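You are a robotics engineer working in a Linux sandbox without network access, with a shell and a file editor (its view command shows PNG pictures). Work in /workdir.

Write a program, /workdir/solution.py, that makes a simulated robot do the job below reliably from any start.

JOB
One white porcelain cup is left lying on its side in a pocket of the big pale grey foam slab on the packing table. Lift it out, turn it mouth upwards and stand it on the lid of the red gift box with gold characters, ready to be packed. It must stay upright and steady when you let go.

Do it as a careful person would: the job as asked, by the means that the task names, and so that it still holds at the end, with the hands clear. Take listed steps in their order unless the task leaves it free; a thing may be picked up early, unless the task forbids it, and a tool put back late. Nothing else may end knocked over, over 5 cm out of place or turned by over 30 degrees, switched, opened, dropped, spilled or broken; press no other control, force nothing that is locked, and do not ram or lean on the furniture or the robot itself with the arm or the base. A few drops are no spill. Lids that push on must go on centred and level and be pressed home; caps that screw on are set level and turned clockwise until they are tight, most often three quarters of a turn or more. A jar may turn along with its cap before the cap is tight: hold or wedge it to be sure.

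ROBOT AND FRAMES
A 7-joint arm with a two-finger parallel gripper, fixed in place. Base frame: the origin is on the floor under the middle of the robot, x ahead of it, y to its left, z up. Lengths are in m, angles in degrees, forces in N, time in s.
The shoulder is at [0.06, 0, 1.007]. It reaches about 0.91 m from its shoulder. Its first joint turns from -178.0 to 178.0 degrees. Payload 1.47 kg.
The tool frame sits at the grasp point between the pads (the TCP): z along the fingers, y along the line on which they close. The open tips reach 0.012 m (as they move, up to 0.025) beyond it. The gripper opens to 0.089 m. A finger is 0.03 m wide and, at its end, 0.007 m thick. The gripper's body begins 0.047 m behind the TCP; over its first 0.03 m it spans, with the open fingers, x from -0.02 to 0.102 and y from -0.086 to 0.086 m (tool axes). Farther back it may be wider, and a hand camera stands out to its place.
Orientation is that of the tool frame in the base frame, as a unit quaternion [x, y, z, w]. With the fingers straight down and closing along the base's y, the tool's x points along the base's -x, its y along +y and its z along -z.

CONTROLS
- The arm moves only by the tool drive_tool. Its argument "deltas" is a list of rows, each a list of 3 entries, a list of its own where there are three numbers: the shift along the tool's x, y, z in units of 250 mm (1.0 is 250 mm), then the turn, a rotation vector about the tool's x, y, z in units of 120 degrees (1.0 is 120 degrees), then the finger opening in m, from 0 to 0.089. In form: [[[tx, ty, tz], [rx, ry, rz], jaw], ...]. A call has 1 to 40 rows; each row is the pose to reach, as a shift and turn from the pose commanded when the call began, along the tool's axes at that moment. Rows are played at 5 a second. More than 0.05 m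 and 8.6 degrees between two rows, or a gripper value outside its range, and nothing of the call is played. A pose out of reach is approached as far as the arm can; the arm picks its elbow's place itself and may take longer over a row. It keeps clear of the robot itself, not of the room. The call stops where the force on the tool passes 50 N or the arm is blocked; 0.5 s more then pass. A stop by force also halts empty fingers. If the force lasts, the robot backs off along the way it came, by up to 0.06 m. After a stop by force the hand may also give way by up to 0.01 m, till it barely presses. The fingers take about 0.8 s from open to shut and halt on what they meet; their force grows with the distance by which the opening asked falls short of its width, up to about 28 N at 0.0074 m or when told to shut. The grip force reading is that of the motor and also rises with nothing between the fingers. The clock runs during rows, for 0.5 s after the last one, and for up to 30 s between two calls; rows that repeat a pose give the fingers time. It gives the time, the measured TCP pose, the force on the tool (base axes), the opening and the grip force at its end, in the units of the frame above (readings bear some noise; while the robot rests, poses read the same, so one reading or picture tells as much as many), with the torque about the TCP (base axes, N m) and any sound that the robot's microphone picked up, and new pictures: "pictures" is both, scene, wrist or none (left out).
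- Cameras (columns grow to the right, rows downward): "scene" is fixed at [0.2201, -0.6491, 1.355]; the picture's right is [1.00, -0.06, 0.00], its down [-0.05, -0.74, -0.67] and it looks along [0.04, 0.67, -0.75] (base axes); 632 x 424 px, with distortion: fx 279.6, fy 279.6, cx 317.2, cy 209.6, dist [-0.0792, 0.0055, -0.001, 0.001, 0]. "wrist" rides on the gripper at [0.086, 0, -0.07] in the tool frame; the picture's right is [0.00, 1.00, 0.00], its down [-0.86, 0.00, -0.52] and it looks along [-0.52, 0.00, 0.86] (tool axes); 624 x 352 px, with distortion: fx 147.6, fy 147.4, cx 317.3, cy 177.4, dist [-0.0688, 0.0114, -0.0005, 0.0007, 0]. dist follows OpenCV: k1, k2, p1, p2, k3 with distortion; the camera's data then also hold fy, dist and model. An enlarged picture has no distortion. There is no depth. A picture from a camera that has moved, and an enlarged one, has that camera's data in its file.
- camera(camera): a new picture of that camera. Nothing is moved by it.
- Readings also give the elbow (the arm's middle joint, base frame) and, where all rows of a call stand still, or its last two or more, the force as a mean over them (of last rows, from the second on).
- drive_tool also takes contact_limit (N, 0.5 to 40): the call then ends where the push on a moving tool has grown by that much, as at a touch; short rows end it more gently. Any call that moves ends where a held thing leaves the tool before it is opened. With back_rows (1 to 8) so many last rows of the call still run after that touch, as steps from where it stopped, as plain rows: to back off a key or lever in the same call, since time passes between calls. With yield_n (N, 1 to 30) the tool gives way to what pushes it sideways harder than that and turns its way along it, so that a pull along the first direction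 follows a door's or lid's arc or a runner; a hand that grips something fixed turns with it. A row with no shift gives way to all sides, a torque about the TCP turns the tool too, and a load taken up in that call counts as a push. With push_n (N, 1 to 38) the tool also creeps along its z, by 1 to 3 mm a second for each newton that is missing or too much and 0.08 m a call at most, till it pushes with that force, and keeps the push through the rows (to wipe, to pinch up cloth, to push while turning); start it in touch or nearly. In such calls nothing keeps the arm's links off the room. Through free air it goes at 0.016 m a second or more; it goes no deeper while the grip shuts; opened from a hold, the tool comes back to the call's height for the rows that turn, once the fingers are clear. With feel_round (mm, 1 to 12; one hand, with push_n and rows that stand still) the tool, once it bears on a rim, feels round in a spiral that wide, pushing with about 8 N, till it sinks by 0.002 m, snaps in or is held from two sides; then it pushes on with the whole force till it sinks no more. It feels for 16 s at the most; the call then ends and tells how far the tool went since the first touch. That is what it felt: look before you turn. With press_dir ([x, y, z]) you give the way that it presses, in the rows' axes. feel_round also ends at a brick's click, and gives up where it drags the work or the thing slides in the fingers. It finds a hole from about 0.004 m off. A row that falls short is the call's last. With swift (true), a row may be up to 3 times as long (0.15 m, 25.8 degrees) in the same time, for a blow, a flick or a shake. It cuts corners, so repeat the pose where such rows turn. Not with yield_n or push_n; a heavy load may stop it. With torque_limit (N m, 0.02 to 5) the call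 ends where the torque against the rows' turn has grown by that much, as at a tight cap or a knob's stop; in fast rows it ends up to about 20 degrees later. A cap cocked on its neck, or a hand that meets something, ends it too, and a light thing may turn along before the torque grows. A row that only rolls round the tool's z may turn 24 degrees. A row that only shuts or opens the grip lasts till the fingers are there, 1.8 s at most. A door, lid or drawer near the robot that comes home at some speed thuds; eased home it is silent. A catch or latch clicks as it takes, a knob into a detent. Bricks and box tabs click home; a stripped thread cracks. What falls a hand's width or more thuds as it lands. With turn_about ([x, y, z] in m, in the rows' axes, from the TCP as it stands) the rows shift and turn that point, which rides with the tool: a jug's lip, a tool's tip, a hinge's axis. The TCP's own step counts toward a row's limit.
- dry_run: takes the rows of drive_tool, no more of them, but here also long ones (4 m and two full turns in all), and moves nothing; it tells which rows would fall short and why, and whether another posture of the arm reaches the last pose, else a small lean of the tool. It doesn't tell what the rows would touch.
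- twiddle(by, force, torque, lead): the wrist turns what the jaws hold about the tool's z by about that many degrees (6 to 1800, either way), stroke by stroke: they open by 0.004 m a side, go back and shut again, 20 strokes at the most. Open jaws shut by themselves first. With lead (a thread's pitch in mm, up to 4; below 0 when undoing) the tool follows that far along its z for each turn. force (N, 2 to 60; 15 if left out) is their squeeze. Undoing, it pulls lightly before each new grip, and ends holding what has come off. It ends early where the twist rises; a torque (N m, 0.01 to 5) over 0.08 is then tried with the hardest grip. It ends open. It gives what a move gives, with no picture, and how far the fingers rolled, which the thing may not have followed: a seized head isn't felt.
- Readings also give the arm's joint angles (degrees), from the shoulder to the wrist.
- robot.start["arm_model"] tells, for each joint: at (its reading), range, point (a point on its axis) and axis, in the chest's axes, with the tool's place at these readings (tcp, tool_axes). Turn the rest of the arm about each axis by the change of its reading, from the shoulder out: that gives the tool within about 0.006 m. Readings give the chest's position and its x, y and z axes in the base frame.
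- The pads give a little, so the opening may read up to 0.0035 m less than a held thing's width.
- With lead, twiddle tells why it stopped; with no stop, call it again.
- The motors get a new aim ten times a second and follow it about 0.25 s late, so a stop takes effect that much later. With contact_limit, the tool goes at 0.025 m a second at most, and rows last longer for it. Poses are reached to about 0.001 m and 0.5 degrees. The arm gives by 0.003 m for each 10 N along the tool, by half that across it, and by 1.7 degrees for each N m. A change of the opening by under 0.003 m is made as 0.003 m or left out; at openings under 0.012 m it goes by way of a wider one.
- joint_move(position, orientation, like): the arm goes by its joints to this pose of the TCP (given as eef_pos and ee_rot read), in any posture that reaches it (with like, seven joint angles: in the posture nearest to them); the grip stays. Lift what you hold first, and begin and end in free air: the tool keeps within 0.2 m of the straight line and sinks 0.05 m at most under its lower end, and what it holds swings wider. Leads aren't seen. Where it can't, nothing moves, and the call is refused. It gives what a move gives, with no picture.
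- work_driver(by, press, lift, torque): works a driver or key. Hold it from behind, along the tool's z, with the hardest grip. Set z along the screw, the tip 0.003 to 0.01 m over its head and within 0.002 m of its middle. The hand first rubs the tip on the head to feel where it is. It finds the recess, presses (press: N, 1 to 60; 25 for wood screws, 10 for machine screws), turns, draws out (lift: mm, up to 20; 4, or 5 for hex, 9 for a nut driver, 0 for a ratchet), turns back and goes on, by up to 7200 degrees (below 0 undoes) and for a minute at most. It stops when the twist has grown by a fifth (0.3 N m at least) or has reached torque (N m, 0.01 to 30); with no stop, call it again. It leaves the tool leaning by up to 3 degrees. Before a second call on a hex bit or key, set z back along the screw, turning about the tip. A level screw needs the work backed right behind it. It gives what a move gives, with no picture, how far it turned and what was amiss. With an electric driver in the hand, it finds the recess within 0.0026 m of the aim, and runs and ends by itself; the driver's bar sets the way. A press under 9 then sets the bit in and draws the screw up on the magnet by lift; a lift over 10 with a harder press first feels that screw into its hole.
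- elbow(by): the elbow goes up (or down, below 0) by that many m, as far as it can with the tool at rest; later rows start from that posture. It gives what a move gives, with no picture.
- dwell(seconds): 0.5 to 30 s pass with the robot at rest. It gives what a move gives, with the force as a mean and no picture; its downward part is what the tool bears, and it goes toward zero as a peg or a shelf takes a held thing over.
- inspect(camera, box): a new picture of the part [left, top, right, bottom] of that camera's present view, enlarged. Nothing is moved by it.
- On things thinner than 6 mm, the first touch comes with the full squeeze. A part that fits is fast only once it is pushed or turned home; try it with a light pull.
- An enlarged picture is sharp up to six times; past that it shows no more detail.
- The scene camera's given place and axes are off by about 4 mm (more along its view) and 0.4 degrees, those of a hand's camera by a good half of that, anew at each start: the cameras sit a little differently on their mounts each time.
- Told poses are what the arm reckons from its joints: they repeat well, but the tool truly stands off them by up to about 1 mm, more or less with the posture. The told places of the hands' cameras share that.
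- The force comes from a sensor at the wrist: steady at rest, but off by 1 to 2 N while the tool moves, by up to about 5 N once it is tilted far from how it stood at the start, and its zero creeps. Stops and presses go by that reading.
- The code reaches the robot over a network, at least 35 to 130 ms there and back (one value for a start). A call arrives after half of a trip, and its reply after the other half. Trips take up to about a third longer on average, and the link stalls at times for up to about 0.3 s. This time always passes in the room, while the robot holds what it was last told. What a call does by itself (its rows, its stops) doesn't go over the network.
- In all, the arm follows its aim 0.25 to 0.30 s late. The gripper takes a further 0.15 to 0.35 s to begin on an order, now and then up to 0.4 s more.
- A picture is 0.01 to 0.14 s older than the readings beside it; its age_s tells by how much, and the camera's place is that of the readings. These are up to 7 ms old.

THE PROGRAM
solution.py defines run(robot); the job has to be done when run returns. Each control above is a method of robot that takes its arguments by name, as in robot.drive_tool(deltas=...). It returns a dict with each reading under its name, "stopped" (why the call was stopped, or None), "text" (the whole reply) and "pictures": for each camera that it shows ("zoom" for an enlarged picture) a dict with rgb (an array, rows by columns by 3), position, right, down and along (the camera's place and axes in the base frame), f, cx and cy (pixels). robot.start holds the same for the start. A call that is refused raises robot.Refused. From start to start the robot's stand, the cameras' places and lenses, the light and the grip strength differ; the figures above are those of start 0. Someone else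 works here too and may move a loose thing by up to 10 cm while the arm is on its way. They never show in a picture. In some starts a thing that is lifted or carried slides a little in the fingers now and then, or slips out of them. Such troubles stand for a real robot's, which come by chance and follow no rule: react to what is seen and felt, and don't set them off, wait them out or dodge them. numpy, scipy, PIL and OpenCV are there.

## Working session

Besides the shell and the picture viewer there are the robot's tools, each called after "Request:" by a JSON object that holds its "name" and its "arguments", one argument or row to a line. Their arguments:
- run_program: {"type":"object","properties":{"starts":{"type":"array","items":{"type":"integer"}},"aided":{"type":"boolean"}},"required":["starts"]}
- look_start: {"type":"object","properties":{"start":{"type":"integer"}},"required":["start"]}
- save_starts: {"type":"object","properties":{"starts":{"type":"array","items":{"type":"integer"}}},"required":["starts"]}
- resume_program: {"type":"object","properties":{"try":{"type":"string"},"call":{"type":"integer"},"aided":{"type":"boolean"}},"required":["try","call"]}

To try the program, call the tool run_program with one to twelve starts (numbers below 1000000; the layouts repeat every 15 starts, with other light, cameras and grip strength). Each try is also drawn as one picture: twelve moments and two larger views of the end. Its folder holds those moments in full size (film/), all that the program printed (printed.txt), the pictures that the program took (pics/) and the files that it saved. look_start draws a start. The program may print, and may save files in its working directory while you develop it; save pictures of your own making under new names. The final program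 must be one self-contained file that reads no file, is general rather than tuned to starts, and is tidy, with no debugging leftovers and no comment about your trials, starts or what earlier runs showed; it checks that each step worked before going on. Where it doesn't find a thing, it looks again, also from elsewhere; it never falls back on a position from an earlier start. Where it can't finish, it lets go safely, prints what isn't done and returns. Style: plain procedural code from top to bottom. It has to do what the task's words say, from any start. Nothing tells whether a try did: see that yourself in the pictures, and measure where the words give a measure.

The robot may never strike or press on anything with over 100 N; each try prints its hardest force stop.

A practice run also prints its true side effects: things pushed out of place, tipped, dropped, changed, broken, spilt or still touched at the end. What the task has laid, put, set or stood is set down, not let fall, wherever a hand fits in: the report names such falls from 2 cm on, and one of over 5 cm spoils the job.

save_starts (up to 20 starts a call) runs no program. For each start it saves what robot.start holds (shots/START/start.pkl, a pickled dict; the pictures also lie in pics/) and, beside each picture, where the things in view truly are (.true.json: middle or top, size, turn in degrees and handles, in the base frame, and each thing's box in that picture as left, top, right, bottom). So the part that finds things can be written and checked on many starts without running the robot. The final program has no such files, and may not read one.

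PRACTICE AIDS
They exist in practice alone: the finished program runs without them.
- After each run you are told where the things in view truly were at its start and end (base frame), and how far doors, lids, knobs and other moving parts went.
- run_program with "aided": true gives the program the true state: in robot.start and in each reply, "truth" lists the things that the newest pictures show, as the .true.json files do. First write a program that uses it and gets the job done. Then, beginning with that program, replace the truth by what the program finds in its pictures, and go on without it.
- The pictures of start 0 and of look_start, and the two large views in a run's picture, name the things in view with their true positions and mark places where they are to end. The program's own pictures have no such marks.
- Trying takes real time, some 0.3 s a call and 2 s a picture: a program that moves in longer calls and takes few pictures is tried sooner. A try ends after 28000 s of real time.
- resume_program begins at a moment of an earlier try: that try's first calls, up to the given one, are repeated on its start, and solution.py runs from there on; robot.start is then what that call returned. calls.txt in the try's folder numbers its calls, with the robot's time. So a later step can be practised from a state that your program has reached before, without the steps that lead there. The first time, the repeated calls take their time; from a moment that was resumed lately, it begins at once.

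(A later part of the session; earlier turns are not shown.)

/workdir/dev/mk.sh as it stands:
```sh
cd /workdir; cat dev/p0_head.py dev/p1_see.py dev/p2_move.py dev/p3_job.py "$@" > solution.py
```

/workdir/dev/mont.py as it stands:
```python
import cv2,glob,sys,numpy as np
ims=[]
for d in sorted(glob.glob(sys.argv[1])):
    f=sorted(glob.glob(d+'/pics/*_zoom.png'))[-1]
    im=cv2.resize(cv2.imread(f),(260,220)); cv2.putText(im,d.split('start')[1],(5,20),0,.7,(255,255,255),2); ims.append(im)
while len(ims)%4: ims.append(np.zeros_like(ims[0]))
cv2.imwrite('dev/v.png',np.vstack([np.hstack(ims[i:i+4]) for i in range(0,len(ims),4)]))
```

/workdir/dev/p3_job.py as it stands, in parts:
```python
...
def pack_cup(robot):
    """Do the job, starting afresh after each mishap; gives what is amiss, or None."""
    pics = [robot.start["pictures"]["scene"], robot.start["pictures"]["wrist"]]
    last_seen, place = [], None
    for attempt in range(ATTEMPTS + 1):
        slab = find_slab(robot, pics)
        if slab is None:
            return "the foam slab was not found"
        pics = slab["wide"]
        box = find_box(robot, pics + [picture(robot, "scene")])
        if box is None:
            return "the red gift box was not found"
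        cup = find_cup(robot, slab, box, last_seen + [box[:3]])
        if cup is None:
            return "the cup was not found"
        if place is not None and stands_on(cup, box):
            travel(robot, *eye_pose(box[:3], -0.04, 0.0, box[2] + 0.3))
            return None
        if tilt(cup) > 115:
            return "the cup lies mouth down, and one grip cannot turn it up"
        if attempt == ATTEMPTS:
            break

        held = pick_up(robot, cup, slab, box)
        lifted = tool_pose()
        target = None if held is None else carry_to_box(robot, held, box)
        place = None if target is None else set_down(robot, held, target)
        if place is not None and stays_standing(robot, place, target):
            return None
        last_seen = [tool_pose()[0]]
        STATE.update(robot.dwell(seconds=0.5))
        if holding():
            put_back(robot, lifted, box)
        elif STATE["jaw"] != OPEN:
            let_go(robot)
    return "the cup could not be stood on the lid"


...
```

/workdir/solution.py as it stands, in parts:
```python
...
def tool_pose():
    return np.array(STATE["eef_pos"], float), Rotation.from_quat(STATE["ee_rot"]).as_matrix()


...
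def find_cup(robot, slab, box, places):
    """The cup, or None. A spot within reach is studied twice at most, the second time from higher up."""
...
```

View /workdir/dev/v.png

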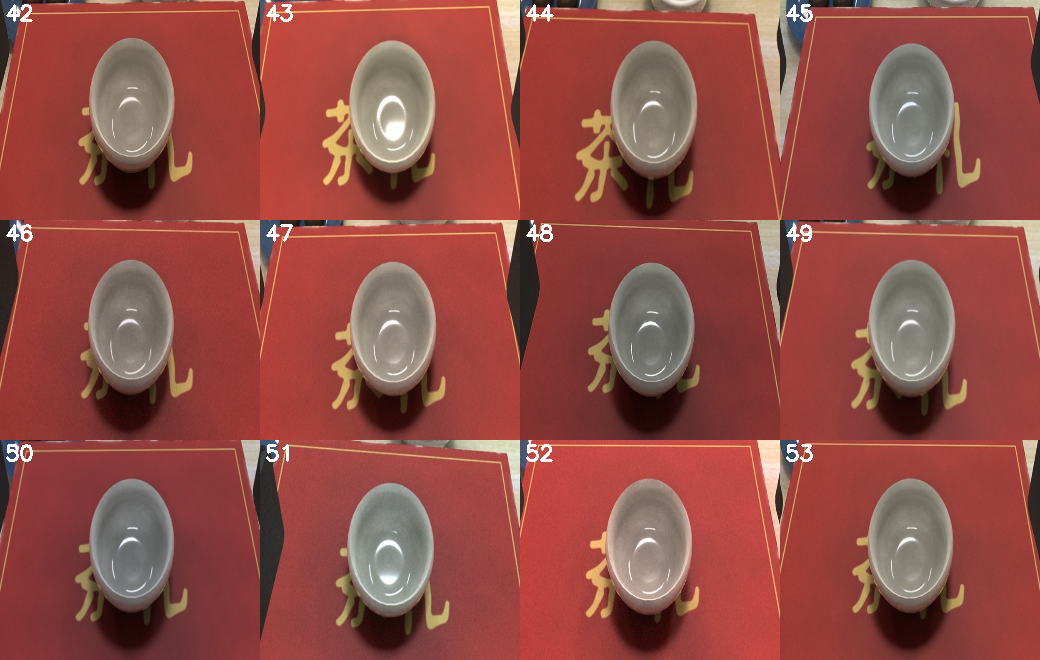

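View /workdir/runs/023_start45/film.png

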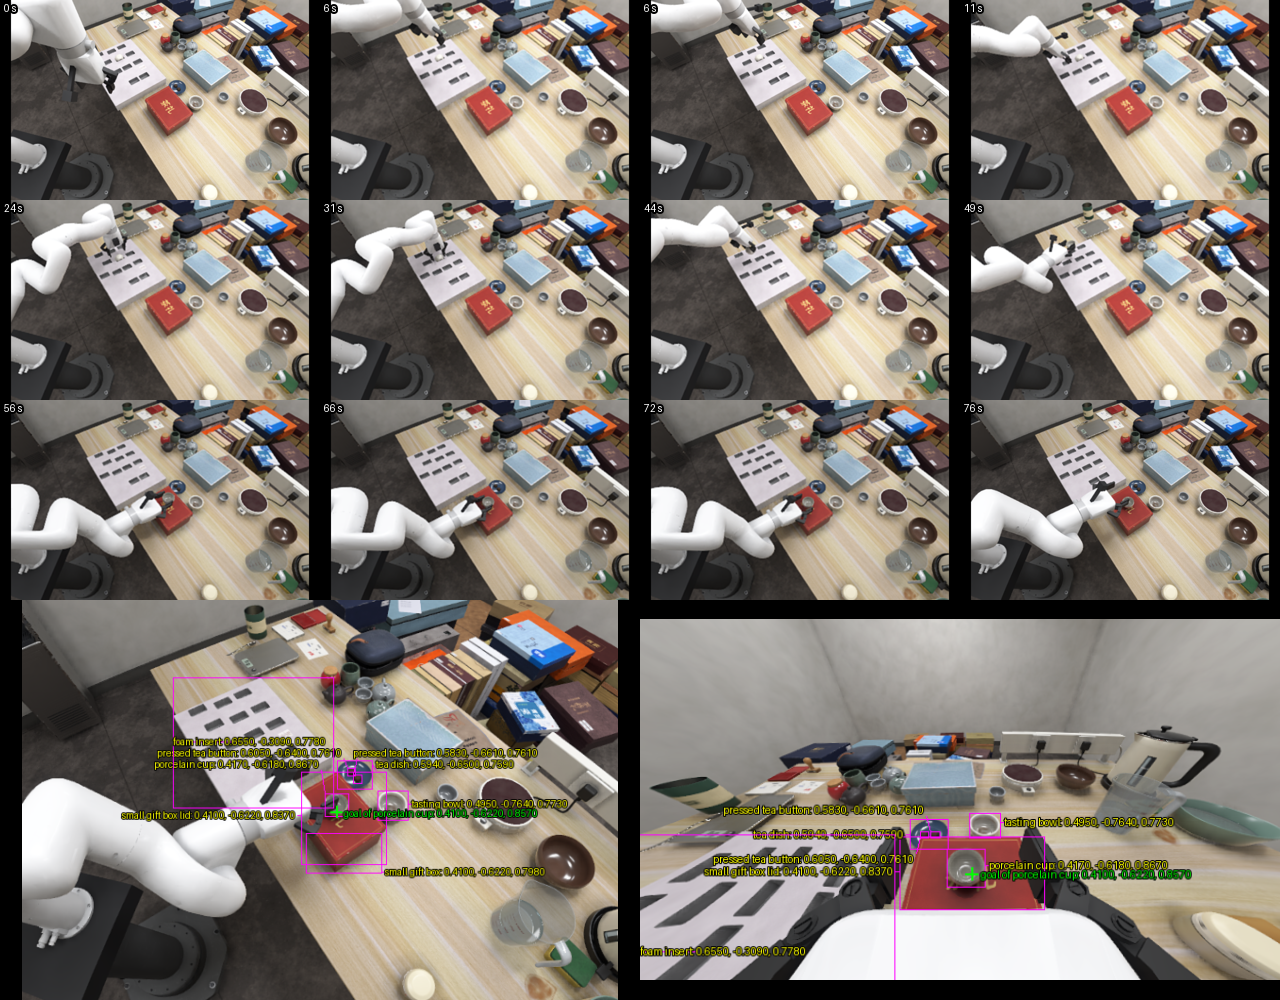

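Request:
{"name": "run_program", "arguments": {
  "starts": [1005,2311,4577,9018,15124,33335,70806,123457,250001,480489,731110,999983]
}}

```text
start 1005: the program ran to its end; ended at 73 s after 39 calls; force stops 0; side effects: none; picture: runs/024_start1005/film.png
truly, at the start (base frame, m): porcelain cup middle [0.721, -0.259, 0.803], turned 115.0 degrees; small gift box lid middle [0.41, -0.622, 0.837], turned -135.0 degrees
truly, at the end (base frame, m): porcelain cup middle [0.407, -0.63, 0.867], turned -29.0 degrees; small gift box lid middle [0.41, -0.622, 0.837], turned -135.0 degrees; tasting bowl middle [0.495, -0.764, 0.773], turned -135.0 degrees; pressed tea button middle [0.583, -0.661, 0.761], turned -135.0 degrees; tea dish middle [0.594, -0.65, 0.759], turned -135.0 degrees; pressed tea button middle [0.605, -0.64, 0.761], turned -135.0 degrees; tea cup middle [0.566, -0.919, 0.767], turned -135.0 degrees; dial middle [0.071, -0.849, 0.798], turned to 0.0 degrees (shut 0.0, open 355.0)
truly, parts that move: tea scale tare button slides from 0 (shut) to 2 (open) mm: -0 at the start, -0 to -0 on the way, -0 at the end; dial turns from 0 (shut) to 355 (open) degrees: 0 at the start, 0 to 0 on the way, 0 at the end; turntable key slides from 0 (shut) to 2 (open) mm: -0 at the start, -0 to -0 on the way, -0 at the end
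Done: the cup stands mouth up on the lid.

start 2311: the program ran to its end; ended at 75 s after 39 calls; force stops 0; side effects: none; picture: runs/024_start2311/film.png
truly, at the start (base frame, m): porcelain cup middle [0.685, -0.224, 0.803], turned 115.0 degrees; small gift box lid middle [0.375, -0.587, 0.837], turned -135.0 degrees; foam insert middle [0.62, -0.273, 0.778], turned -45.0 degrees
truly, at the end (base frame, m): porcelain cup middle [0.371, -0.588, 0.867], turned -31.0 degrees; small gift box lid middle [0.375, -0.587, 0.837], turned -135.0 degrees; small gift box middle [0.375, -0.587, 0.798], turned -135.0 degrees; tasting bowl middle [0.46, -0.728, 0.773], turned -135.0 degrees; pressed tea button middle [0.548, -0.626, 0.761], turned -135.0 degrees; tea dish middle [0.559, -0.615, 0.759], turned -135.0 degrees; pressed tea button middle [0.569, -0.604, 0.761], turned -135.0 degrees; tea cup middle [0.531, -0.884, 0.767], turned -135.0 degrees; dial middle [0.036, -0.813, 0.798], turned to 0.0 degrees (shut 0.0, open 355.0); foam insert middle [0.619, -0.274, 0.778], turned -45.0 degrees
truly, parts that move: tea scale tare button slides from 0 (shut) to 2 (open) mm: -0 at the start, -0 to -0 on the way, -0 at the end; dial turns from 0 (shut) to 355 (open) degrees: 0 at the start, 0 to 0 on the way, 0 at the end; turntable key slides from 0 (shut) to 2 (open) mm: -0 at the start, -0 to -0 on the way, -0 at the end
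Done: the cup stands mouth up on the lid.

start 4577: the program ran to its end; ended at 72 s after 38 calls; force stops 0; side effects: none; picture: runs/024_start4577/film.png
truly, at the start (base frame, m): porcelain cup middle [0.65, -0.259, 0.803], turned 115.0 degrees; small gift box lid middle [0.34, -0.622, 0.837], turned -135.0 degrees
truly, at the end (base frame, m): porcelain cup middle [0.334, -0.618, 0.867], turned -29.0 degrees; small gift box lid middle [0.34, -0.622, 0.837], turned -135.0 degrees; tasting bowl middle [0.424, -0.764, 0.773], turned -135.0 degrees; pressed tea button middle [0.513, -0.661, 0.761], turned -135.0 degrees; tea dish middle [0.523, -0.65, 0.759], turned -135.0 degrees; pressed tea button middle [0.534, -0.64, 0.761], turned -135.0 degrees; dial middle [0.0, -0.849, 0.798], turned to 0.0 degrees (shut 0.0, open 355.0); foam insert middle [0.583, -0.308, 0.778], turned -45.0 degrees; tea cup middle [0.495, -0.919, 0.767], turned -135.0 degrees
truly, parts that move: tea scale tare button slides from 0 (shut) to 2 (open) mm: -0 at the start, -0 to -0 on the way, -0 at the end; dial turns from 0 (shut) to 355 (open) degrees: 0 at the start, 0 to 0 on the way, 0 at the end; turntable key slides from 0 (shut) to 2 (open) mm: -0 at the start, -0 to -0 on the way, -0 at the end
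Done: the cup stands mouth up on the lid.

start 9018: the program ran to its end; ended at 78 s after 42 calls; force stops 0; side effects: none; picture: runs/024_start9018/film.png
truly, at the start (base frame, m): porcelain cup middle [0.721, -0.259, 0.803], turned 115.0 degrees; small gift box lid middle [0.41, -0.622, 0.837], turned -135.0 degrees
truly, at the end (base frame, m): porcelain cup middle [0.406, -0.628, 0.867], turned -30.0 degrees; small gift box lid middle [0.41, -0.622, 0.837], turned -135.0 degrees; tasting bowl middle [0.495, -0.764, 0.773], turned -135.0 degrees; pressed tea button middle [0.583, -0.661, 0.761], turned -135.0 degrees; tea dish middle [0.594, -0.65, 0.759], turned -135.0 degrees; pressed tea button middle [0.605, -0.64, 0.761], turned -135.0 degrees; tea cup middle [0.566, -0.919, 0.767], turned -135.0 degrees; dial middle [0.071, -0.849, 0.798], turned to 0.0 degrees (shut 0.0, open 355.0)
truly, parts that move: tea scale tare button slides from 0 (shut) to 2 (open) mm: -0 at the start, -0 to -0 on the way, -0 at the end; dial turns from 0 (shut) to 355 (open) degrees: 0 at the start, 0 to 0 on the way, 0 at the end; turntable key slides from 0 (shut) to 2 (open) mm: -0 at the start, -0 to -0 on the way, -0 at the end
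Done: the cup stands mouth up on the lid.

start 15124: the program ran to its end; ended at 71 s after 39 calls; force stops 0; side effects: none; picture: runs/024_start15124/film.png
truly, at the start (base frame, m): porcelain cup middle [0.685, -0.224, 0.803], turned 115.0 degrees; small gift box lid middle [0.375, -0.587, 0.837], turned -135.0 degrees
truly, at the end (base frame, m): porcelain cup middle [0.369, -0.593, 0.867], turned -30.0 degrees; small gift box lid middle [0.375, -0.587, 0.837], turned -135.0 degrees; tasting bowl middle [0.46, -0.728, 0.773], turned -135.0 degrees; pressed tea button middle [0.548, -0.626, 0.761], turned -135.0 degrees; tea dish middle [0.559, -0.615, 0.759], turned -135.0 degrees; pressed tea button middle [0.569, -0.604, 0.761], turned -135.0 degrees; dial middle [0.036, -0.813, 0.798], turned to 0.0 degrees (shut 0.0, open 355.0); tea cup middle [0.531, -0.884, 0.767], turned -135.0 degrees
truly, parts that move: tea scale tare button slides from 0 (shut) to 2 (open) mm: -0 at the start, -0 to -0 on the way, -0 at the end; dial turns from 0 (shut) to 355 (open) degrees: 0 at the start, 0 to 0 on the way, 0 at the end; turntable key slides from 0 (shut) to 2 (open) mm: -0 at the start, -0 to -0 on the way, -0 at the end
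Done: the cup stands mouth up on the lid.

start 33335: the program ran to its end; ended at 72 s after 39 calls; force stops 0; side effects: none; picture: runs/024_start33335/film.png
truly, at the start (base frame, m): porcelain cup middle [0.65, -0.259, 0.803], turned 115.0 degrees; small gift box lid middle [0.34, -0.622, 0.837], turned -135.0 degrees; foam insert middle [0.585, -0.309, 0.778], turned -45.0 degrees
truly, at the end (base frame, m): porcelain cup middle [0.338, -0.619, 0.867], turned -29.0 degrees; small gift box lid middle [0.34, -0.622, 0.837], turned -135.0 degrees; small gift box middle [0.34, -0.622, 0.798], turned -135.0 degrees; tasting bowl middle [0.424, -0.764, 0.773], turned -135.0 degrees; pressed tea button middle [0.513, -0.661, 0.761], turned -135.0 degrees; tea dish middle [0.523, -0.65, 0.759], turned -135.0 degrees; pressed tea button middle [0.534, -0.64, 0.761], turned -135.0 degrees; dial middle [0.0, -0.849, 0.798], turned to 0.0 degrees (shut 0.0, open 355.0); foam insert middle [0.585, -0.309, 0.778], turned -45.0 degrees
truly, parts that move: tea scale tare button slides from 0 (shut) to 2 (open) mm: -0 at the start, -0 to -0 on the way, -0 at the end; dial turns from 0 (shut) to 355 (open) degrees: 0 at the start, 0 to 0 on the way, 0 at the end
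Done: the cup stands mouth up on the lid.

start 70806: the program ran to its end; ended at 71 s after 38 calls; force stops 0; side effects: none; picture: runs/024_start70806/film.png
truly, at the start (base frame, m): porcelain cup middle [0.721, -0.259, 0.803], turned 115.0 degrees; small gift box lid middle [0.41, -0.622, 0.837], turned -135.0 degrees; small gift box middle [0.41, -0.622, 0.798], turned -135.0 degrees; dial middle [0.071, -0.849, 0.798], turned to 0.0 degrees (shut 0.0, open 355.0); tea timer middle [0.071, -0.849, 0.767], turned -135.0 degrees
truly, at the end (base frame, m): porcelain cup middle [0.407, -0.631, 0.867], turned -30.0 degrees; small gift box lid middle [0.41, -0.622, 0.837], turned -135.0 degrees; tasting bowl middle [0.495, -0.764, 0.773], turned -135.0 degrees; pressed tea button middle [0.583, -0.661, 0.761], turned -135.0 degrees; tea dish middle [0.594, -0.65, 0.759], turned -135.0 degrees; pressed tea button middle [0.605, -0.64, 0.761], turned -135.0 degrees; dial middle [0.071, -0.849, 0.798], turned to 0.0 degrees (shut 0.0, open 355.0); tea cup middle [0.566, -0.919, 0.767], turned -135.0 degrees
truly, parts that move: dial turns from 0 (shut) to 355 (open) degrees: 0 at the start, 0 to 0 on the way, 0 at the end; tea scale tare button slides from 0 (shut) to 2 (open) mm: -0 at the start, -0 to -0 on the way, -0 at the end; turntable key slides from 0 (shut) to 2 (open) mm: -0 at the start, -0 to -0 on the way, -0 at the end
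Done: the cup stands mouth up on the lid.

start 123457: the program ran to its end; ended at 76 s after 40 calls; force stops 0; side effects: none; picture: runs/024_start123457/film.png
truly, at the start (base frame, m): porcelain cup middle [0.685, -0.224, 0.803], turned 115.0 degrees; small gift box lid middle [0.375, -0.587, 0.837], turned -135.0 degrees; small gift box middle [0.375, -0.587, 0.798], turned -135.0 degrees; foam insert middle [0.62, -0.273, 0.778], turned -45.0 degrees
truly, at the end (base frame, m): porcelain cup middle [0.375, -0.587, 0.867], turned -30.0 degrees; small gift box lid middle [0.375, -0.587, 0.837], turned -135.0 degrees; tasting bowl middle [0.46, -0.728, 0.773], turned -135.0 degrees; pressed tea button middle [0.548, -0.626, 0.761], turned -135.0 degrees; tea dish middle [0.559, -0.615, 0.759], turned -135.0 degrees; pressed tea button middle [0.569, -0.605, 0.761], turned -135.0 degrees; dial middle [0.035, -0.813, 0.798], turned to 0.0 degrees (shut 0.0, open 355.0); foam insert middle [0.62, -0.274, 0.778], turned -45.0 degrees
truly, parts that move: tea scale tare button slides from 0 (shut) to 2 (open) mm: -0 at the start, -0 to -0 on the way, -0 at the end; dial turns from 0 (shut) to 355 (open) degrees: 0 at the start, 0 to 0 on the way, 0 at the end; turntable key slides from 0 (shut) to 2 (open) mm: -0 at the start, -0 to -0 on the way, -0 at the end
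Done: the cup stands mouth up on the lid.

start 250001: the program ran to its end; ended at 106 s after 61 calls; force stops 0; side effects: none; picture: runs/024_start250001/film.png
truly, at the start (base frame, m): porcelain cup middle [0.65, -0.259, 0.803], turned 115.0 degrees; small gift box lid middle [0.34, -0.622, 0.837], turned -135.0 degrees
truly, at the end (base frame, m): porcelain cup middle [0.339, -0.626, 0.867], turned -30.0 degrees; small gift box lid middle [0.34, -0.622, 0.837], turned -135.0 degrees; tasting bowl middle [0.424, -0.764, 0.773], turned -135.0 degrees; pressed tea button middle [0.513, -0.661, 0.761], turned -135.0 degrees; tea dish middle [0.523, -0.65, 0.759], turned -135.0 degrees; pressed tea button middle [0.534, -0.64, 0.761], turned -135.0 degrees; dial middle [0.0, -0.849, 0.798], turned to 0.0 degrees (shut 0.0, open 355.0); tea cup middle [0.495, -0.919, 0.767], turned -135.0 degrees
truly, parts that move: tea scale tare button slides from 0 (shut) to 2 (open) mm: -0 at the start, -0 to -0 on the way, -0 at the end; dial turns from 0 (shut) to 355 (open) degrees: 0 at the start, 0 to 0 on the way, 0 at the end
Done: the cup stands mouth up on the lid.

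start 480489: the program ran to its end; ended at 80 s after 42 calls; force stops 0; side effects: none; picture: runs/024_start480489/film.png
truly, at the start (base frame, m): porcelain cup middle [0.65, -0.259, 0.803], turned 115.0 degrees; small gift box lid middle [0.34, -0.622, 0.837], turned -135.0 degrees; foam insert middle [0.585, -0.309, 0.778], turned -45.0 degrees
truly, at the end (base frame, m): porcelain cup middle [0.342, -0.619, 0.867], turned -31.0 degrees; small gift box lid middle [0.34, -0.622, 0.837], turned -135.0 degrees; small gift box middle [0.34, -0.622, 0.798], turned -135.0 degrees; tasting bowl middle [0.424, -0.764, 0.773], turned -135.0 degrees; pressed tea button middle [0.513, -0.661, 0.761], turned -135.0 degrees; tea dish middle [0.523, -0.65, 0.759], turned -135.0 degrees; pressed tea button middle [0.534, -0.64, 0.761], turned -135.0 degrees; foam insert middle [0.584, -0.309, 0.778], turned -45.0 degrees
truly, parts that move: tea scale tare button slides from 0 (shut) to 2 (open) mm: -0 at the start, -0 to -0 on the way, -0 at the end; dial turns from 0 (shut) to 355 (open) degrees: 0 at the start, 0 to 0 on the way, 0 at the end; turntable key slides from 0 (shut) to 2 (open) mm: -0 at the start, -0 to -0 on the way, -0 at the end
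Done: the cup stands mouth up on the lid.

start 731110: the program ran to its end; ended at 76 s after 39 calls; force stops 0; side effects: none; picture: runs/024_start731110/film.png
truly, at the start (base frame, m): porcelain cup middle [0.65, -0.259, 0.803], turned 115.0 degrees; small gift box lid middle [0.34, -0.622, 0.837], turned -135.0 degrees; small gift box middle [0.34, -0.622, 0.798], turned -135.0 degrees
truly, at the end (base frame, m): porcelain cup middle [0.336, -0.63, 0.867], turned -29.0 degrees; small gift box lid middle [0.34, -0.622, 0.837], turned -135.0 degrees; tasting bowl middle [0.424, -0.764, 0.773], turned -135.0 degrees; pressed tea button middle [0.513, -0.661, 0.761], turned -135.0 degrees; tea dish middle [0.523, -0.65, 0.759], turned -135.0 degrees; pressed tea button middle [0.534, -0.64, 0.761], turned -135.0 degrees; dial middle [0.0, -0.849, 0.798], turned to 0.0 degrees (shut 0.0, open 355.0); tea cup middle [0.495, -0.919, 0.767], turned -135.0 degrees
truly, parts that move: tea scale tare button slides from 0 (shut) to 2 (open) mm: -0 at the start, -0 to -0 on the way, -0 at the end; dial turns from 0 (shut) to 355 (open) degrees: 0 at the start, 0 to 0 on the way, 0 at the end; turntable key slides from 0 (shut) to 2 (open) mm: -0 at the start, -0 to -0 on the way, -0 at the end
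Done: the cup stands mouth up on the lid.

start 999983: the program ran to its end; ended at 73 s after 38 calls; force stops 0; side effects: none; picture: runs/024_start999983/film.png
truly, at the start (base frame, m): porcelain cup middle [0.65, -0.259, 0.803], turned 115.0 degrees; small gift box lid middle [0.34, -0.622, 0.837], turned -135.0 degrees; foam insert middle [0.585, -0.309, 0.778], turned -45.0 degrees
truly, at the end (base frame, m): porcelain cup middle [0.338, -0.628, 0.867], turned -30.0 degrees; small gift box lid middle [0.34, -0.622, 0.837], turned -135.0 degrees; small gift box middle [0.34, -0.622, 0.798], turned -135.0 degrees; tasting bowl middle [0.424, -0.764, 0.773], turned -135.0 degrees; pressed tea button middle [0.513, -0.661, 0.761], turned -135.0 degrees; tea dish middle [0.523, -0.65, 0.759], turned -135.0 degrees; pressed tea button middle [0.534, -0.64, 0.761], turned -135.0 degrees; tea cup middle [0.495, -0.919, 0.767], turned -135.0 degrees; dial middle [0.0, -0.849, 0.798], turned to 0.0 degrees (shut 0.0, open 355.0); foam insert middle [0.585, -0.309, 0.778], turned -45.0 degrees
truly, parts that move: tea scale tare button slides from 0 (shut) to 2 (open) mm: -0 at the start, -0 to -0 on the way, -0 at the end; dial turns from 0 (shut) to 355 (open) degrees: 0 at the start, 0 to 0 on the way, 0 at the end; turntable key slides from 0 (shut) to 2 (open) mm: -0 at the start, -0 to -0 on the way, -0 at the end
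Done: the cup stands mouth up on the lid.
```

```bash
cd /workdir && awk '{printf "%s:%s:%s  ", $1,$2,$4}' runs/024_start250001/calls.txt; echo; ls runs/024_start250001/pics | grep png | tr '\n' ' '; python3 dev/mont.py 'runs/024_*'; python3 - <<'E'
import cv2,glob,numpy as np
fs=sorted(glob.glob('/workdir/runs/024_start250001/pics/*_zoom.png'))
ims=[]
for f in fs:
    im=cv2.imread(f); s=min(260/im.shape[1],220/im.shape[0]); im=cv2.resize(im,None,fx=s,fy=s); c=np.zeros((220,260,3),np.uint8); c[:im.shape[0],:im.shape[1]]=im
    cv2.putText(c,f[-12:-9],(5,20),0,.7,(0,255,255),2); ims.append(c)
while len(ims)%5: ims.append(np.zeros_like(ims[0]))
cv2.imwrite('/workdir/dev/v2.png',np.vstack([np.hstack(ims[i:i+5]) for i in range(0,len(ims),5)]))
E
```

```text
1:3.0:joint_move  2:3.0:inspect  3:3.1:camera  4:5.5:drive_tool  5:5.6:inspect  6:5.7:camera  7:5.9:camera  8:8.7:joint_move  9:8.8:inspect  10:8.9:camera  11:11.3:drive_tool  12:11.4:inspect  13:11.4:camera  14:15.9:drive_tool  15:16.0:inspect  16:17.8:drive_tool  17:17.9:inspect  18:19.7:drive_tool  19:19.7:inspect  20:27.6:drive_tool  21:30.1:drive_tool  22:31.3:drive_tool  23:33.1:joint_move  24:33.1:inspect  25:33.2:camera  26:35.6:drive_tool  27:35.7:inspect  28:35.8:camera  29:39.5:drive_tool  30:39.5:inspect  31:41.3:drive_tool  32:41.4:inspect  33:43.2:drive_tool  34:43.3:inspect  35:52.1:drive_tool  36:52.1:inspect  37:54.4:drive_tool  38:55.5:dwell  39:60.3:drive_tool  40:61.4:dwell  41:63.0:drive_tool  42:64.1:dwell  43:66.3:drive_tool  44:68.5:drive_tool  45:68.6:inspect  46:74.9:drive_tool  47:80.2:drive_tool  48:87.4:drive_tool  49:87.5:camera  50:87.6:inspect  51:89.3:drive_tool  52:90.4:dwell  53:96.4:drive_tool  54:97.5:dwell  55:98.9:drive_tool  56:100.3:drive_tool  57:101.7:drive_tool  58:103.9:drive_tool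  59:104.0:inspect  60:106.0:drive_tool  61:106.1:inspect  
000_scene.png 000_wrist.png 002_zoom.png 003_wrist.png 006_zoom.png 007_wrist.png 008_scene.png 010_zoom.png 011_wrist.png 014_zoom.png 015_wrist.png 017_zoom.png 020_zoom.png 022_zoom.png 029_zoom.png 030_wrist.png 032_zoom.png 033_wrist.png 036_zoom.png 038_zoom.png 040_zoom.png 043_zoom.png 054_zoom.png 061_wrist.png 062_zoom.png 073_zoom.png 075_zoom.png 
```

View /workdir/dev/v.png

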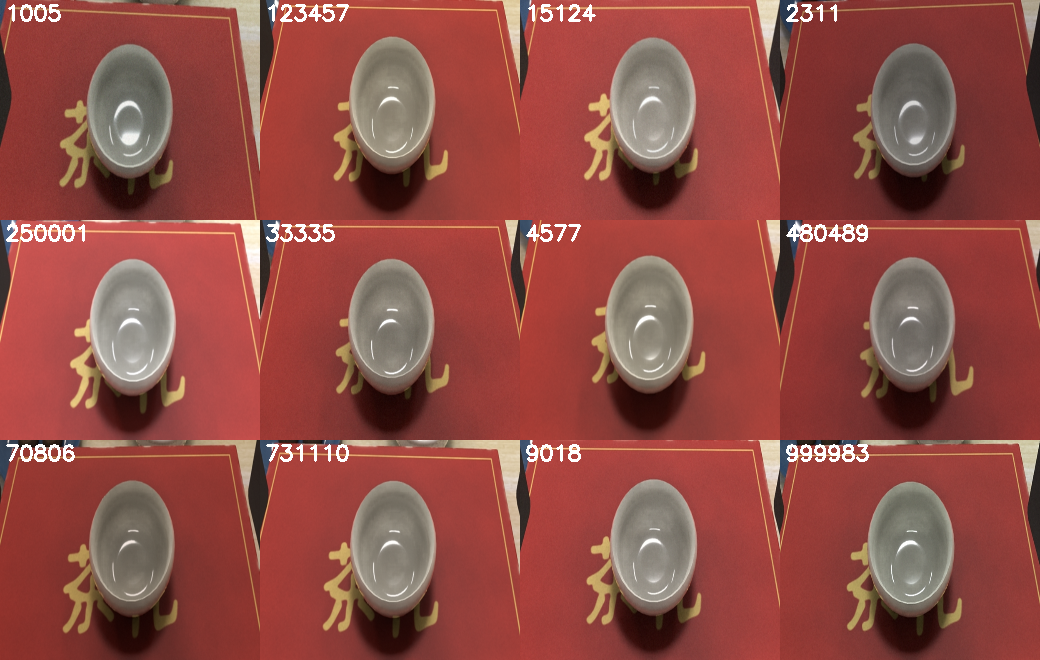

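View /workdir/dev/v2.png

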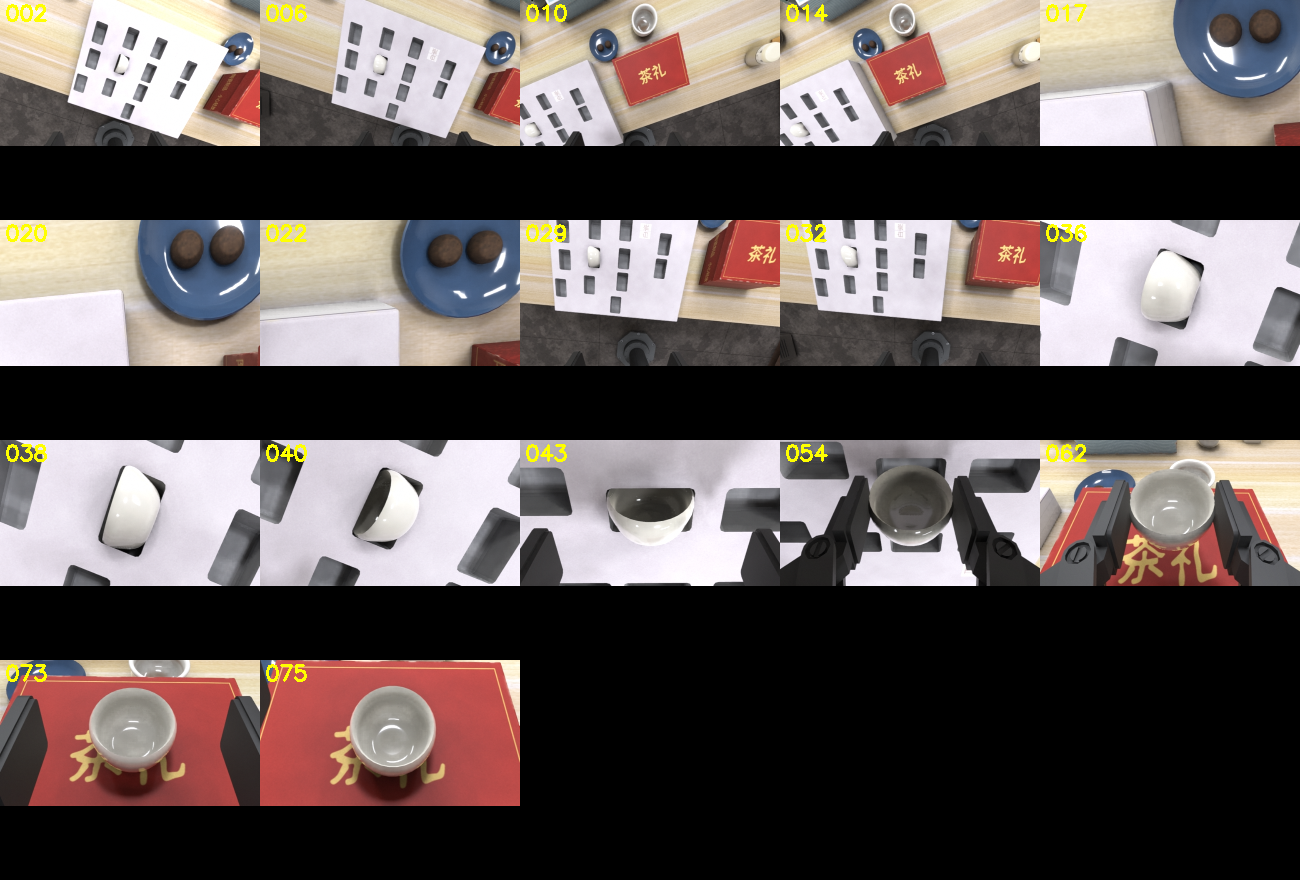

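```bash
cd /workdir && cp solution.py dev/solution_24of24.py && python3 - <<'E'
p='dev/p3_job.py'; s=open(p).read()
s=s.replace("last_seen, place = [], None","leads, place = [], None")
s=s.replace("find_cup(robot, slab, box, last_seen + [box[:3]])","find_cup(robot, slab, box, leads)")
s=s.replace("last_seen = [tool_pose()[0]]","leads = [tool_pose()[0], box[:3]]       # where a lost cup may lie")
open(p,'w').write(s)
E
sh dev/mk.sh && diff solution.py dev/solution_24of24.py; python3 -B -c "import solution"
```

```text
780c780
<     leads, place = [], None
---
>     last_seen, place = [], None
789c789
<         cup = find_cup(robot, slab, box, leads)
---
>         cup = find_cup(robot, slab, box, last_seen + [box[:3]])
806c806
<         leads = [tool_pose()[0], box[:3]]       # where a lost cup may lie
---
>         last_seen = [tool_pose()[0]]
```

Request:
{"name": "run_program", "arguments": {
  "starts": [250001,54,55,56,57,58,59,60,61,62,63,64]
}}

```text
start 250001: the program ran to its end; ended at 78 s after 44 calls; force stops 0; side effects: none; picture: runs/025_start250001/film.png
truly, at the start (base frame, m): porcelain cup middle [0.65, -0.259, 0.803], turned 115.0 degrees; small gift box lid middle [0.34, -0.622, 0.837], turned -135.0 degrees
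truly, at the end (base frame, m): porcelain cup middle [0.339, -0.626, 0.867], turned -30.0 degrees; small gift box lid middle [0.34, -0.622, 0.837], turned -135.0 degrees; tasting bowl middle [0.424, -0.764, 0.773], turned -135.0 degrees; pressed tea button middle [0.513, -0.661, 0.761], turned -135.0 degrees; tea dish middle [0.523, -0.65, 0.759], turned -135.0 degrees; pressed tea button middle [0.534, -0.64, 0.761], turned -135.0 degrees; dial middle [0.0, -0.849, 0.798], turned to 0.0 degrees (shut 0.0, open 355.0); tea cup middle [0.495, -0.919, 0.767], turned -135.0 degrees
truly, parts that move: tea scale tare button slides from 0 (shut) to 2 (open) mm: -0 at the start, -0 to -0 on the way, -0 at the end; dial turns from 0 (shut) to 355 (open) degrees: 0 at the start, 0 to 0 on the way, 0 at the end
Done: the cup stands mouth up on the lid.

start 54: the program ran to its end; ended at 74 s after 40 calls; force stops 0; side effects: none; picture: runs/025_start54/film.png
truly, at the start (base frame, m): porcelain cup middle [0.65, -0.259, 0.803], turned 115.0 degrees; small gift box lid middle [0.339, -0.622, 0.837], turned -135.0 degrees; foam insert middle [0.585, -0.309, 0.778], turned -45.0 degrees; small gift box middle [0.339, -0.622, 0.798], turned -135.0 degrees
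truly, at the end (base frame, m): porcelain cup middle [0.338, -0.619, 0.867], turned -29.0 degrees; small gift box lid middle [0.339, -0.622, 0.837], turned -135.0 degrees; tasting bowl middle [0.424, -0.764, 0.773], turned -135.0 degrees; pressed tea button middle [0.513, -0.661, 0.761], turned -135.0 degrees; tea dish middle [0.523, -0.651, 0.759], turned -135.0 degrees; pressed tea button middle [0.534, -0.64, 0.761], turned -135.0 degrees; foam insert middle [0.584, -0.309, 0.778], turned -45.0 degrees; dial middle [0.0, -0.849, 0.798], turned to 0.0 degrees (shut 0.0, open 355.0)
truly, parts that move: tea scale tare button slides from 0 (shut) to 2 (open) mm: -0 at the start, -0 to -0 on the way, -0 at the end; dial turns from 0 (shut) to 355 (open) degrees: 0 at the start, 0 to 0 on the way, 0 at the end
Done: the cup stands mouth up on the lid.

start 55: the program ran to its end; ended at 73 s after 37 calls; force stops 0; side effects: none; picture: runs/025_start55/film.png
truly, at the start (base frame, m): porcelain cup middle [0.65, -0.259, 0.803], turned 115.0 degrees; small gift box lid middle [0.34, -0.622, 0.837], turned -135.0 degrees
truly, at the end (base frame, m): porcelain cup middle [0.335, -0.621, 0.867], turned -31.0 degrees; small gift box lid middle [0.34, -0.622, 0.837], turned -135.0 degrees; tasting bowl middle [0.424, -0.764, 0.773], turned -135.0 degrees; pressed tea button middle [0.513, -0.661, 0.761], turned -135.0 degrees; tea dish middle [0.523, -0.65, 0.759], turned -135.0 degrees; pressed tea button middle [0.534, -0.64, 0.761], turned -135.0 degrees; dial middle [0.0, -0.849, 0.798], turned to 0.0 degrees (shut 0.0, open 355.0); tea cup middle [0.495, -0.919, 0.767], turned -135.0 degrees
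truly, parts that move: tea scale tare button slides from 0 (shut) to 2 (open) mm: -0 at the start, -0 to -0 on the way, -0 at the end; dial turns from 0 (shut) to 355 (open) degrees: 0 at the start, 0 to 0 on the way, 0 at the end
Done: the cup stands mouth up on the lid.

start 56: the program ran to its end; ended at 74 s after 39 calls; force stops 0; side effects: none; picture: runs/025_start56/film.png
truly, at the start (base frame, m): porcelain cup middle [0.65, -0.259, 0.803], turned 115.0 degrees; small gift box lid middle [0.339, -0.622, 0.837], turned -135.0 degrees
truly, at the end (base frame, m): porcelain cup middle [0.338, -0.622, 0.867], turned -29.0 degrees; small gift box lid middle [0.339, -0.622, 0.837], turned -135.0 degrees; tasting bowl middle [0.424, -0.764, 0.773], turned -135.0 degrees; pressed tea button middle [0.513, -0.661, 0.761], turned -135.0 degrees; tea dish middle [0.523, -0.651, 0.759], turned -135.0 degrees; pressed tea button middle [0.534, -0.64, 0.761], turned -135.0 degrees; dial middle [0.0, -0.849, 0.798], turned to 0.0 degrees (shut 0.0, open 355.0); foam insert middle [0.584, -0.309, 0.778], turned -45.0 degrees
truly, parts that move: tea scale tare button slides from 0 (shut) to 2 (open) mm: -0 at the start, -0 to -0 on the way, -0 at the end; dial turns from 0 (shut) to 355 (open) degrees: 0 at the start, 0 to 0 on the way, 0 at the end; turntable key slides from 0 (shut) to 2 (open) mm: -0 at the start, -0 to -0 on the way, -0 at the end
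Done: the cup stands mouth up on the lid.

start 57: the program ran to its end; ended at 72 s after 39 calls; force stops 0; side effects: none; picture: runs/025_start57/film.png
truly, at the start (base frame, m): porcelain cup middle [0.65, -0.259, 0.803], turned 115.0 degrees; small gift box lid middle [0.34, -0.622, 0.837], turned -135.0 degrees
truly, at the end (base frame, m): porcelain cup middle [0.336, -0.622, 0.867], turned -30.0 degrees; small gift box lid middle [0.34, -0.622, 0.837], turned -135.0 degrees; tasting bowl middle [0.424, -0.764, 0.773], turned -135.0 degrees; pressed tea button middle [0.513, -0.661, 0.761], turned -135.0 degrees; tea dish middle [0.523, -0.65, 0.759], turned -135.0 degrees; pressed tea button middle [0.534, -0.64, 0.761], turned -135.0 degrees; dial middle [0.0, -0.849, 0.798], turned to 0.0 degrees (shut 0.0, open 355.0)
truly, parts that move: tea scale tare button slides from 0 (shut) to 2 (open) mm: -0 at the start, -0 to -0 on the way, -0 at the end; dial turns from 0 (shut) to 355 (open) degrees: 0 at the start, 0 to 0 on the way, 0 at the end; turntable key slides from 0 (shut) to 2 (open) mm: -0 at the start, -0 to -0 on the way, -0 at the end
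Done: the cup stands mouth up on the lid.

start 58: the program ran to its end; ended at 80 s after 41 calls; force stops 0; side effects: none; picture: runs/025_start58/film.png
truly, at the start (base frame, m): porcelain cup middle [0.65, -0.259, 0.803], turned 115.0 degrees; small gift box lid middle [0.34, -0.622, 0.837], turned -135.0 degrees; small gift box middle [0.34, -0.622, 0.798], turned -135.0 degrees
truly, at the end (base frame, m): porcelain cup middle [0.337, -0.622, 0.867], turned -31.0 degrees; small gift box lid middle [0.34, -0.622, 0.837], turned -135.0 degrees; tasting bowl middle [0.424, -0.764, 0.773], turned -135.0 degrees; pressed tea button middle [0.513, -0.661, 0.761], turned -135.0 degrees; tea dish middle [0.523, -0.65, 0.759], turned -135.0 degrees; pressed tea button middle [0.534, -0.64, 0.761], turned -135.0 degrees; foam insert middle [0.585, -0.31, 0.778], turned -45.0 degrees
truly, parts that move: tea scale tare button slides from 0 (shut) to 2 (open) mm: -0 at the start, -0 to -0 on the way, -0 at the end; dial turns from 0 (shut) to 355 (open) degrees: 0 at the start, 0 to 0 on the way, 0 at the end; turntable key slides from 0 (shut) to 2 (open) mm: -0 at the start, -0 to -0 on the way, -0 at the end
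Done: the cup stands mouth up on the lid.

start 59: the program ran to its end; ended at 75 s after 38 calls; force stops 0; side effects: none; picture: runs/025_start59/film.png
truly, at the start (base frame, m): porcelain cup middle [0.65, -0.259, 0.803], turned 115.0 degrees; small gift box lid middle [0.34, -0.622, 0.837], turned -135.0 degrees; small gift box middle [0.34, -0.622, 0.798], turned -135.0 degrees
truly, at the end (base frame, m): porcelain cup middle [0.341, -0.622, 0.867], turned -30.0 degrees; small gift box lid middle [0.34, -0.622, 0.837], turned -135.0 degrees; tasting bowl middle [0.424, -0.764, 0.773], turned -135.0 degrees; pressed tea button middle [0.513, -0.661, 0.761], turned -135.0 degrees; tea dish middle [0.523, -0.65, 0.759], turned -135.0 degrees; pressed tea button middle [0.534, -0.64, 0.761], turned -135.0 degrees; foam insert middle [0.585, -0.309, 0.778], turned -45.0 degrees
truly, parts that move: tea scale tare button slides from 0 (shut) to 2 (open) mm: -0 at the start, -0 to -0 on the way, -0 at the end; dial turns from 0 (shut) to 355 (open) degrees: 0 at the start, 0 to 0 on the way, 0 at the end; turntable key slides from 0 (shut) to 2 (open) mm: -0 at the start, -0 to -0 on the way, -0 at the end
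Done: the cup stands mouth up on the lid.

start 60: the program ran to its end; ended at 74 s after 41 calls; force stops 0; side effects: none; picture: runs/025_start60/film.png
truly, at the start (base frame, m): porcelain cup middle [0.721, -0.259, 0.803], turned 115.0 degrees; small gift box lid middle [0.41, -0.622, 0.837], turned -135.0 degrees
truly, at the end (base frame, m): porcelain cup middle [0.407, -0.62, 0.867], turned -31.0 degrees; small gift box lid middle [0.41, -0.622, 0.837], turned -135.0 degrees; tasting bowl middle [0.495, -0.764, 0.773], turned -135.0 degrees; pressed tea button middle [0.583, -0.661, 0.761], turned -135.0 degrees; tea dish middle [0.594, -0.65, 0.759], turned -135.0 degrees; pressed tea button middle [0.605, -0.64, 0.761], turned -135.0 degrees; dial middle [0.071, -0.849, 0.798], turned to 0.0 degrees (shut 0.0, open 355.0); foam insert middle [0.655, -0.31, 0.778], turned -45.0 degrees
truly, parts that move: tea scale tare button slides from 0 (shut) to 2 (open) mm: -0 at the start, -0 to -0 on the way, -0 at the end; dial turns from 0 (shut) to 355 (open) degrees: 0 at the start, 0 to 0 on the way, 0 at the end; turntable key slides from 0 (shut) to 2 (open) mm: -0 at the start, -0 to -0 on the way, -0 at the end
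Done: the cup stands mouth up on the lid.

start 61: the program ran to its end; ended at 74 s after 39 calls; force stops 0; side effects: none; picture: runs/025_start61/film.png
truly, at the start (base frame, m): porcelain cup middle [0.685, -0.224, 0.803], turned 115.0 degrees; small gift box lid middle [0.375, -0.587, 0.837], turned -135.0 degrees; small gift box middle [0.375, -0.587, 0.798], turned -135.0 degrees; foam insert middle [0.62, -0.273, 0.778], turned -45.0 degrees
truly, at the end (base frame, m): porcelain cup middle [0.371, -0.588, 0.867], turned -30.0 degrees; small gift box lid middle [0.375, -0.587, 0.837], turned -135.0 degrees; small gift box middle [0.375, -0.587, 0.798], turned -135.0 degrees; tasting bowl middle [0.46, -0.728, 0.773], turned -135.0 degrees; pressed tea button middle [0.548, -0.626, 0.761], turned -135.0 degrees; tea dish middle [0.559, -0.615, 0.759], turned -135.0 degrees; pressed tea button middle [0.569, -0.604, 0.761], turned -135.0 degrees; dial middle [0.036, -0.813, 0.798], turned to 0.0 degrees (shut 0.0, open 355.0); tea cup middle [0.531, -0.884, 0.767], turned -135.0 degrees
truly, parts that move: tea scale tare button slides from 0 (shut) to 2 (open) mm: -0 at the start, -0 to -0 on the way, -0 at the end; dial turns from 0 (shut) to 355 (open) degrees: 0 at the start, 0 to 0 on the way, 0 at the end; turntable key slides from 0 (shut) to 2 (open) mm: -0 at the start, -0 to -0 on the way, -0 at the end
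Done: the cup stands mouth up on the lid.

start 62: the program ran to its end; ended at 80 s after 42 calls; force stops 0; side effects: none; picture: runs/025_start62/film.png
truly, at the start (base frame, m): porcelain cup middle [0.65, -0.259, 0.803], turned 115.0 degrees; small gift box lid middle [0.34, -0.622, 0.837], turned -135.0 degrees; foam insert middle [0.585, -0.309, 0.778], turned -45.0 degrees
truly, at the end (base frame, m): porcelain cup middle [0.341, -0.627, 0.867], turned -29.0 degrees; small gift box lid middle [0.34, -0.622, 0.837], turned -135.0 degrees; small gift box middle [0.34, -0.622, 0.798], turned -135.0 degrees; tasting bowl middle [0.424, -0.764, 0.773], turned -135.0 degrees; pressed tea button middle [0.513, -0.661, 0.761], turned -135.0 degrees; tea dish middle [0.523, -0.65, 0.759], turned -135.0 degrees; pressed tea button middle [0.534, -0.64, 0.761], turned -135.0 degrees; tea cup middle [0.495, -0.919, 0.767], turned -135.0 degrees; dial middle [0.0, -0.849, 0.798], turned to 0.0 degrees (shut 0.0, open 355.0)
truly, parts that move: tea scale tare button slides from 0 (shut) to 2 (open) mm: -0 at the start, -0 to -0 on the way, -0 at the end; dial turns from 0 (shut) to 355 (open) degrees: 0 at the start, 0 to 0 on the way, 0 at the end; turntable key slides from 0 (shut) to 2 (open) mm: -0 at the start, -0 to -0 on the way, -0 at the end
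Done: the cup stands mouth up on the lid.

start 63: the program ran to its end; ended at 77 s after 40 calls; force stops 0; side effects: none; picture: runs/025_start63/film.png
truly, at the start (base frame, m): porcelain cup middle [0.721, -0.259, 0.803], turned 115.0 degrees; small gift box lid middle [0.41, -0.622, 0.837], turned -135.0 degrees
truly, at the end (base frame, m): porcelain cup middle [0.41, -0.615, 0.867], turned -30.0 degrees; small gift box lid middle [0.41, -0.622, 0.837], turned -135.0 degrees; tasting bowl middle [0.495, -0.764, 0.773], turned -135.0 degrees; pressed tea button middle [0.583, -0.661, 0.761], turned -135.0 degrees; tea dish middle [0.594, -0.65, 0.759], turned -135.0 degrees; pressed tea button middle [0.605, -0.64, 0.761], turned -135.0 degrees; foam insert middle [0.655, -0.309, 0.778], turned -45.0 degrees
truly, parts that move: tea scale tare button slides from 0 (shut) to 2 (open) mm: -0 at the start, -0 to -0 on the way, -0 at the end; dial turns from 0 (shut) to 355 (open) degrees: 0 at the start, 0 to 0 on the way, 0 at the end
Done: the cup stands mouth up on the lid.

start 64: the program ran to its end; ended at 78 s after 42 calls; force stops 0; side effects: none; picture: runs/025_start64/film.png
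truly, at the start (base frame, m): porcelain cup middle [0.685, -0.224, 0.803], turned 115.0 degrees; small gift box lid middle [0.375, -0.587, 0.837], turned -135.0 degrees; small gift box middle [0.375, -0.587, 0.798], turned -135.0 degrees; foam insert middle [0.62, -0.273, 0.778], turned -45.0 degrees; pressed tea button middle [0.548, -0.626, 0.761], turned -135.0 degrees; pressed tea button middle [0.569, -0.604, 0.761], turned -135.0 degrees; tea dish middle [0.559, -0.615, 0.759], turned -135.0 degrees
truly, at the end (base frame, m): porcelain cup middle [0.374, -0.587, 0.867], turned -31.0 degrees; small gift box lid middle [0.375, -0.587, 0.837], turned -135.0 degrees; small gift box middle [0.375, -0.587, 0.798], turned -135.0 degrees; tasting bowl middle [0.46, -0.728, 0.773], turned -135.0 degrees; pressed tea button middle [0.548, -0.626, 0.761], turned -135.0 degrees; tea dish middle [0.559, -0.615, 0.759], turned -135.0 degrees; pressed tea button middle [0.569, -0.604, 0.761], turned -135.0 degrees; foam insert middle [0.619, -0.274, 0.778], turned -45.0 degrees
truly, parts that move: tea scale tare button slides from 0 (shut) to 2 (open) mm: -0 at the start, -0 to -0 on the way, -0 at the end; dial turns from 0 (shut) to 355 (open) degrees: 0 at the start, 0 to 0 on the way, 0 at the end; turntable key slides from 0 (shut) to 2 (open) mm: -0 at the start, -0 to -0 on the way, -0 at the end
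Done: the cup stands mouth up on the lid.
```

```bash
cd /workdir && python3 dev/mont.py 'runs/025_*'; cmp solution.py runs/025_start64/solution.py && echo same; grep -n -i "truth\|pickle\|open(\|trial\|debug" solution.py
```

```text
same
```

View /workdir/dev/v.png

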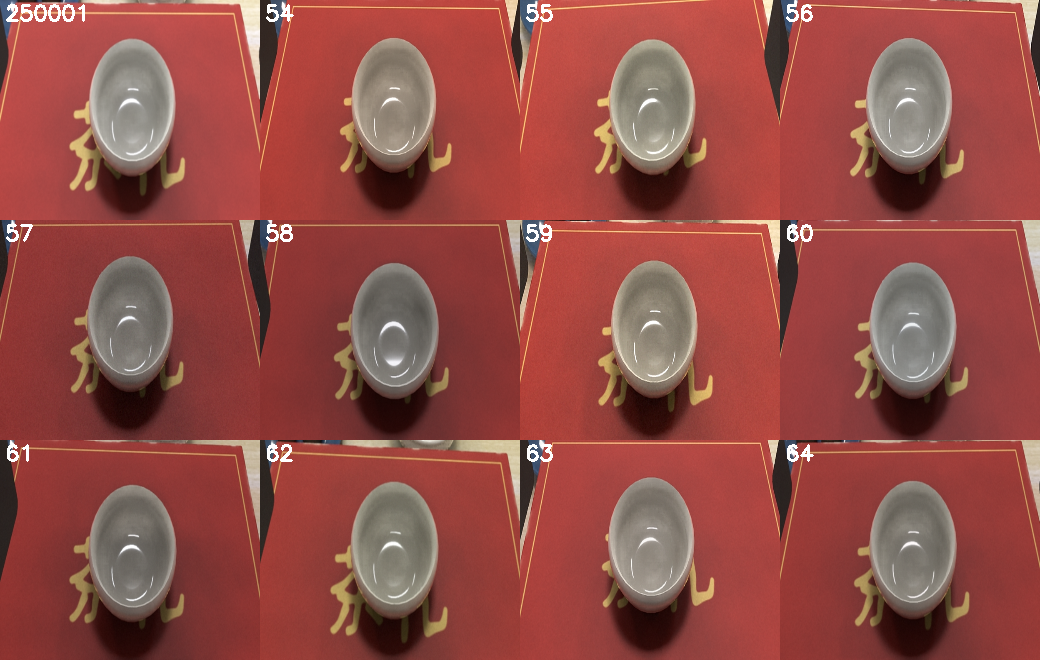

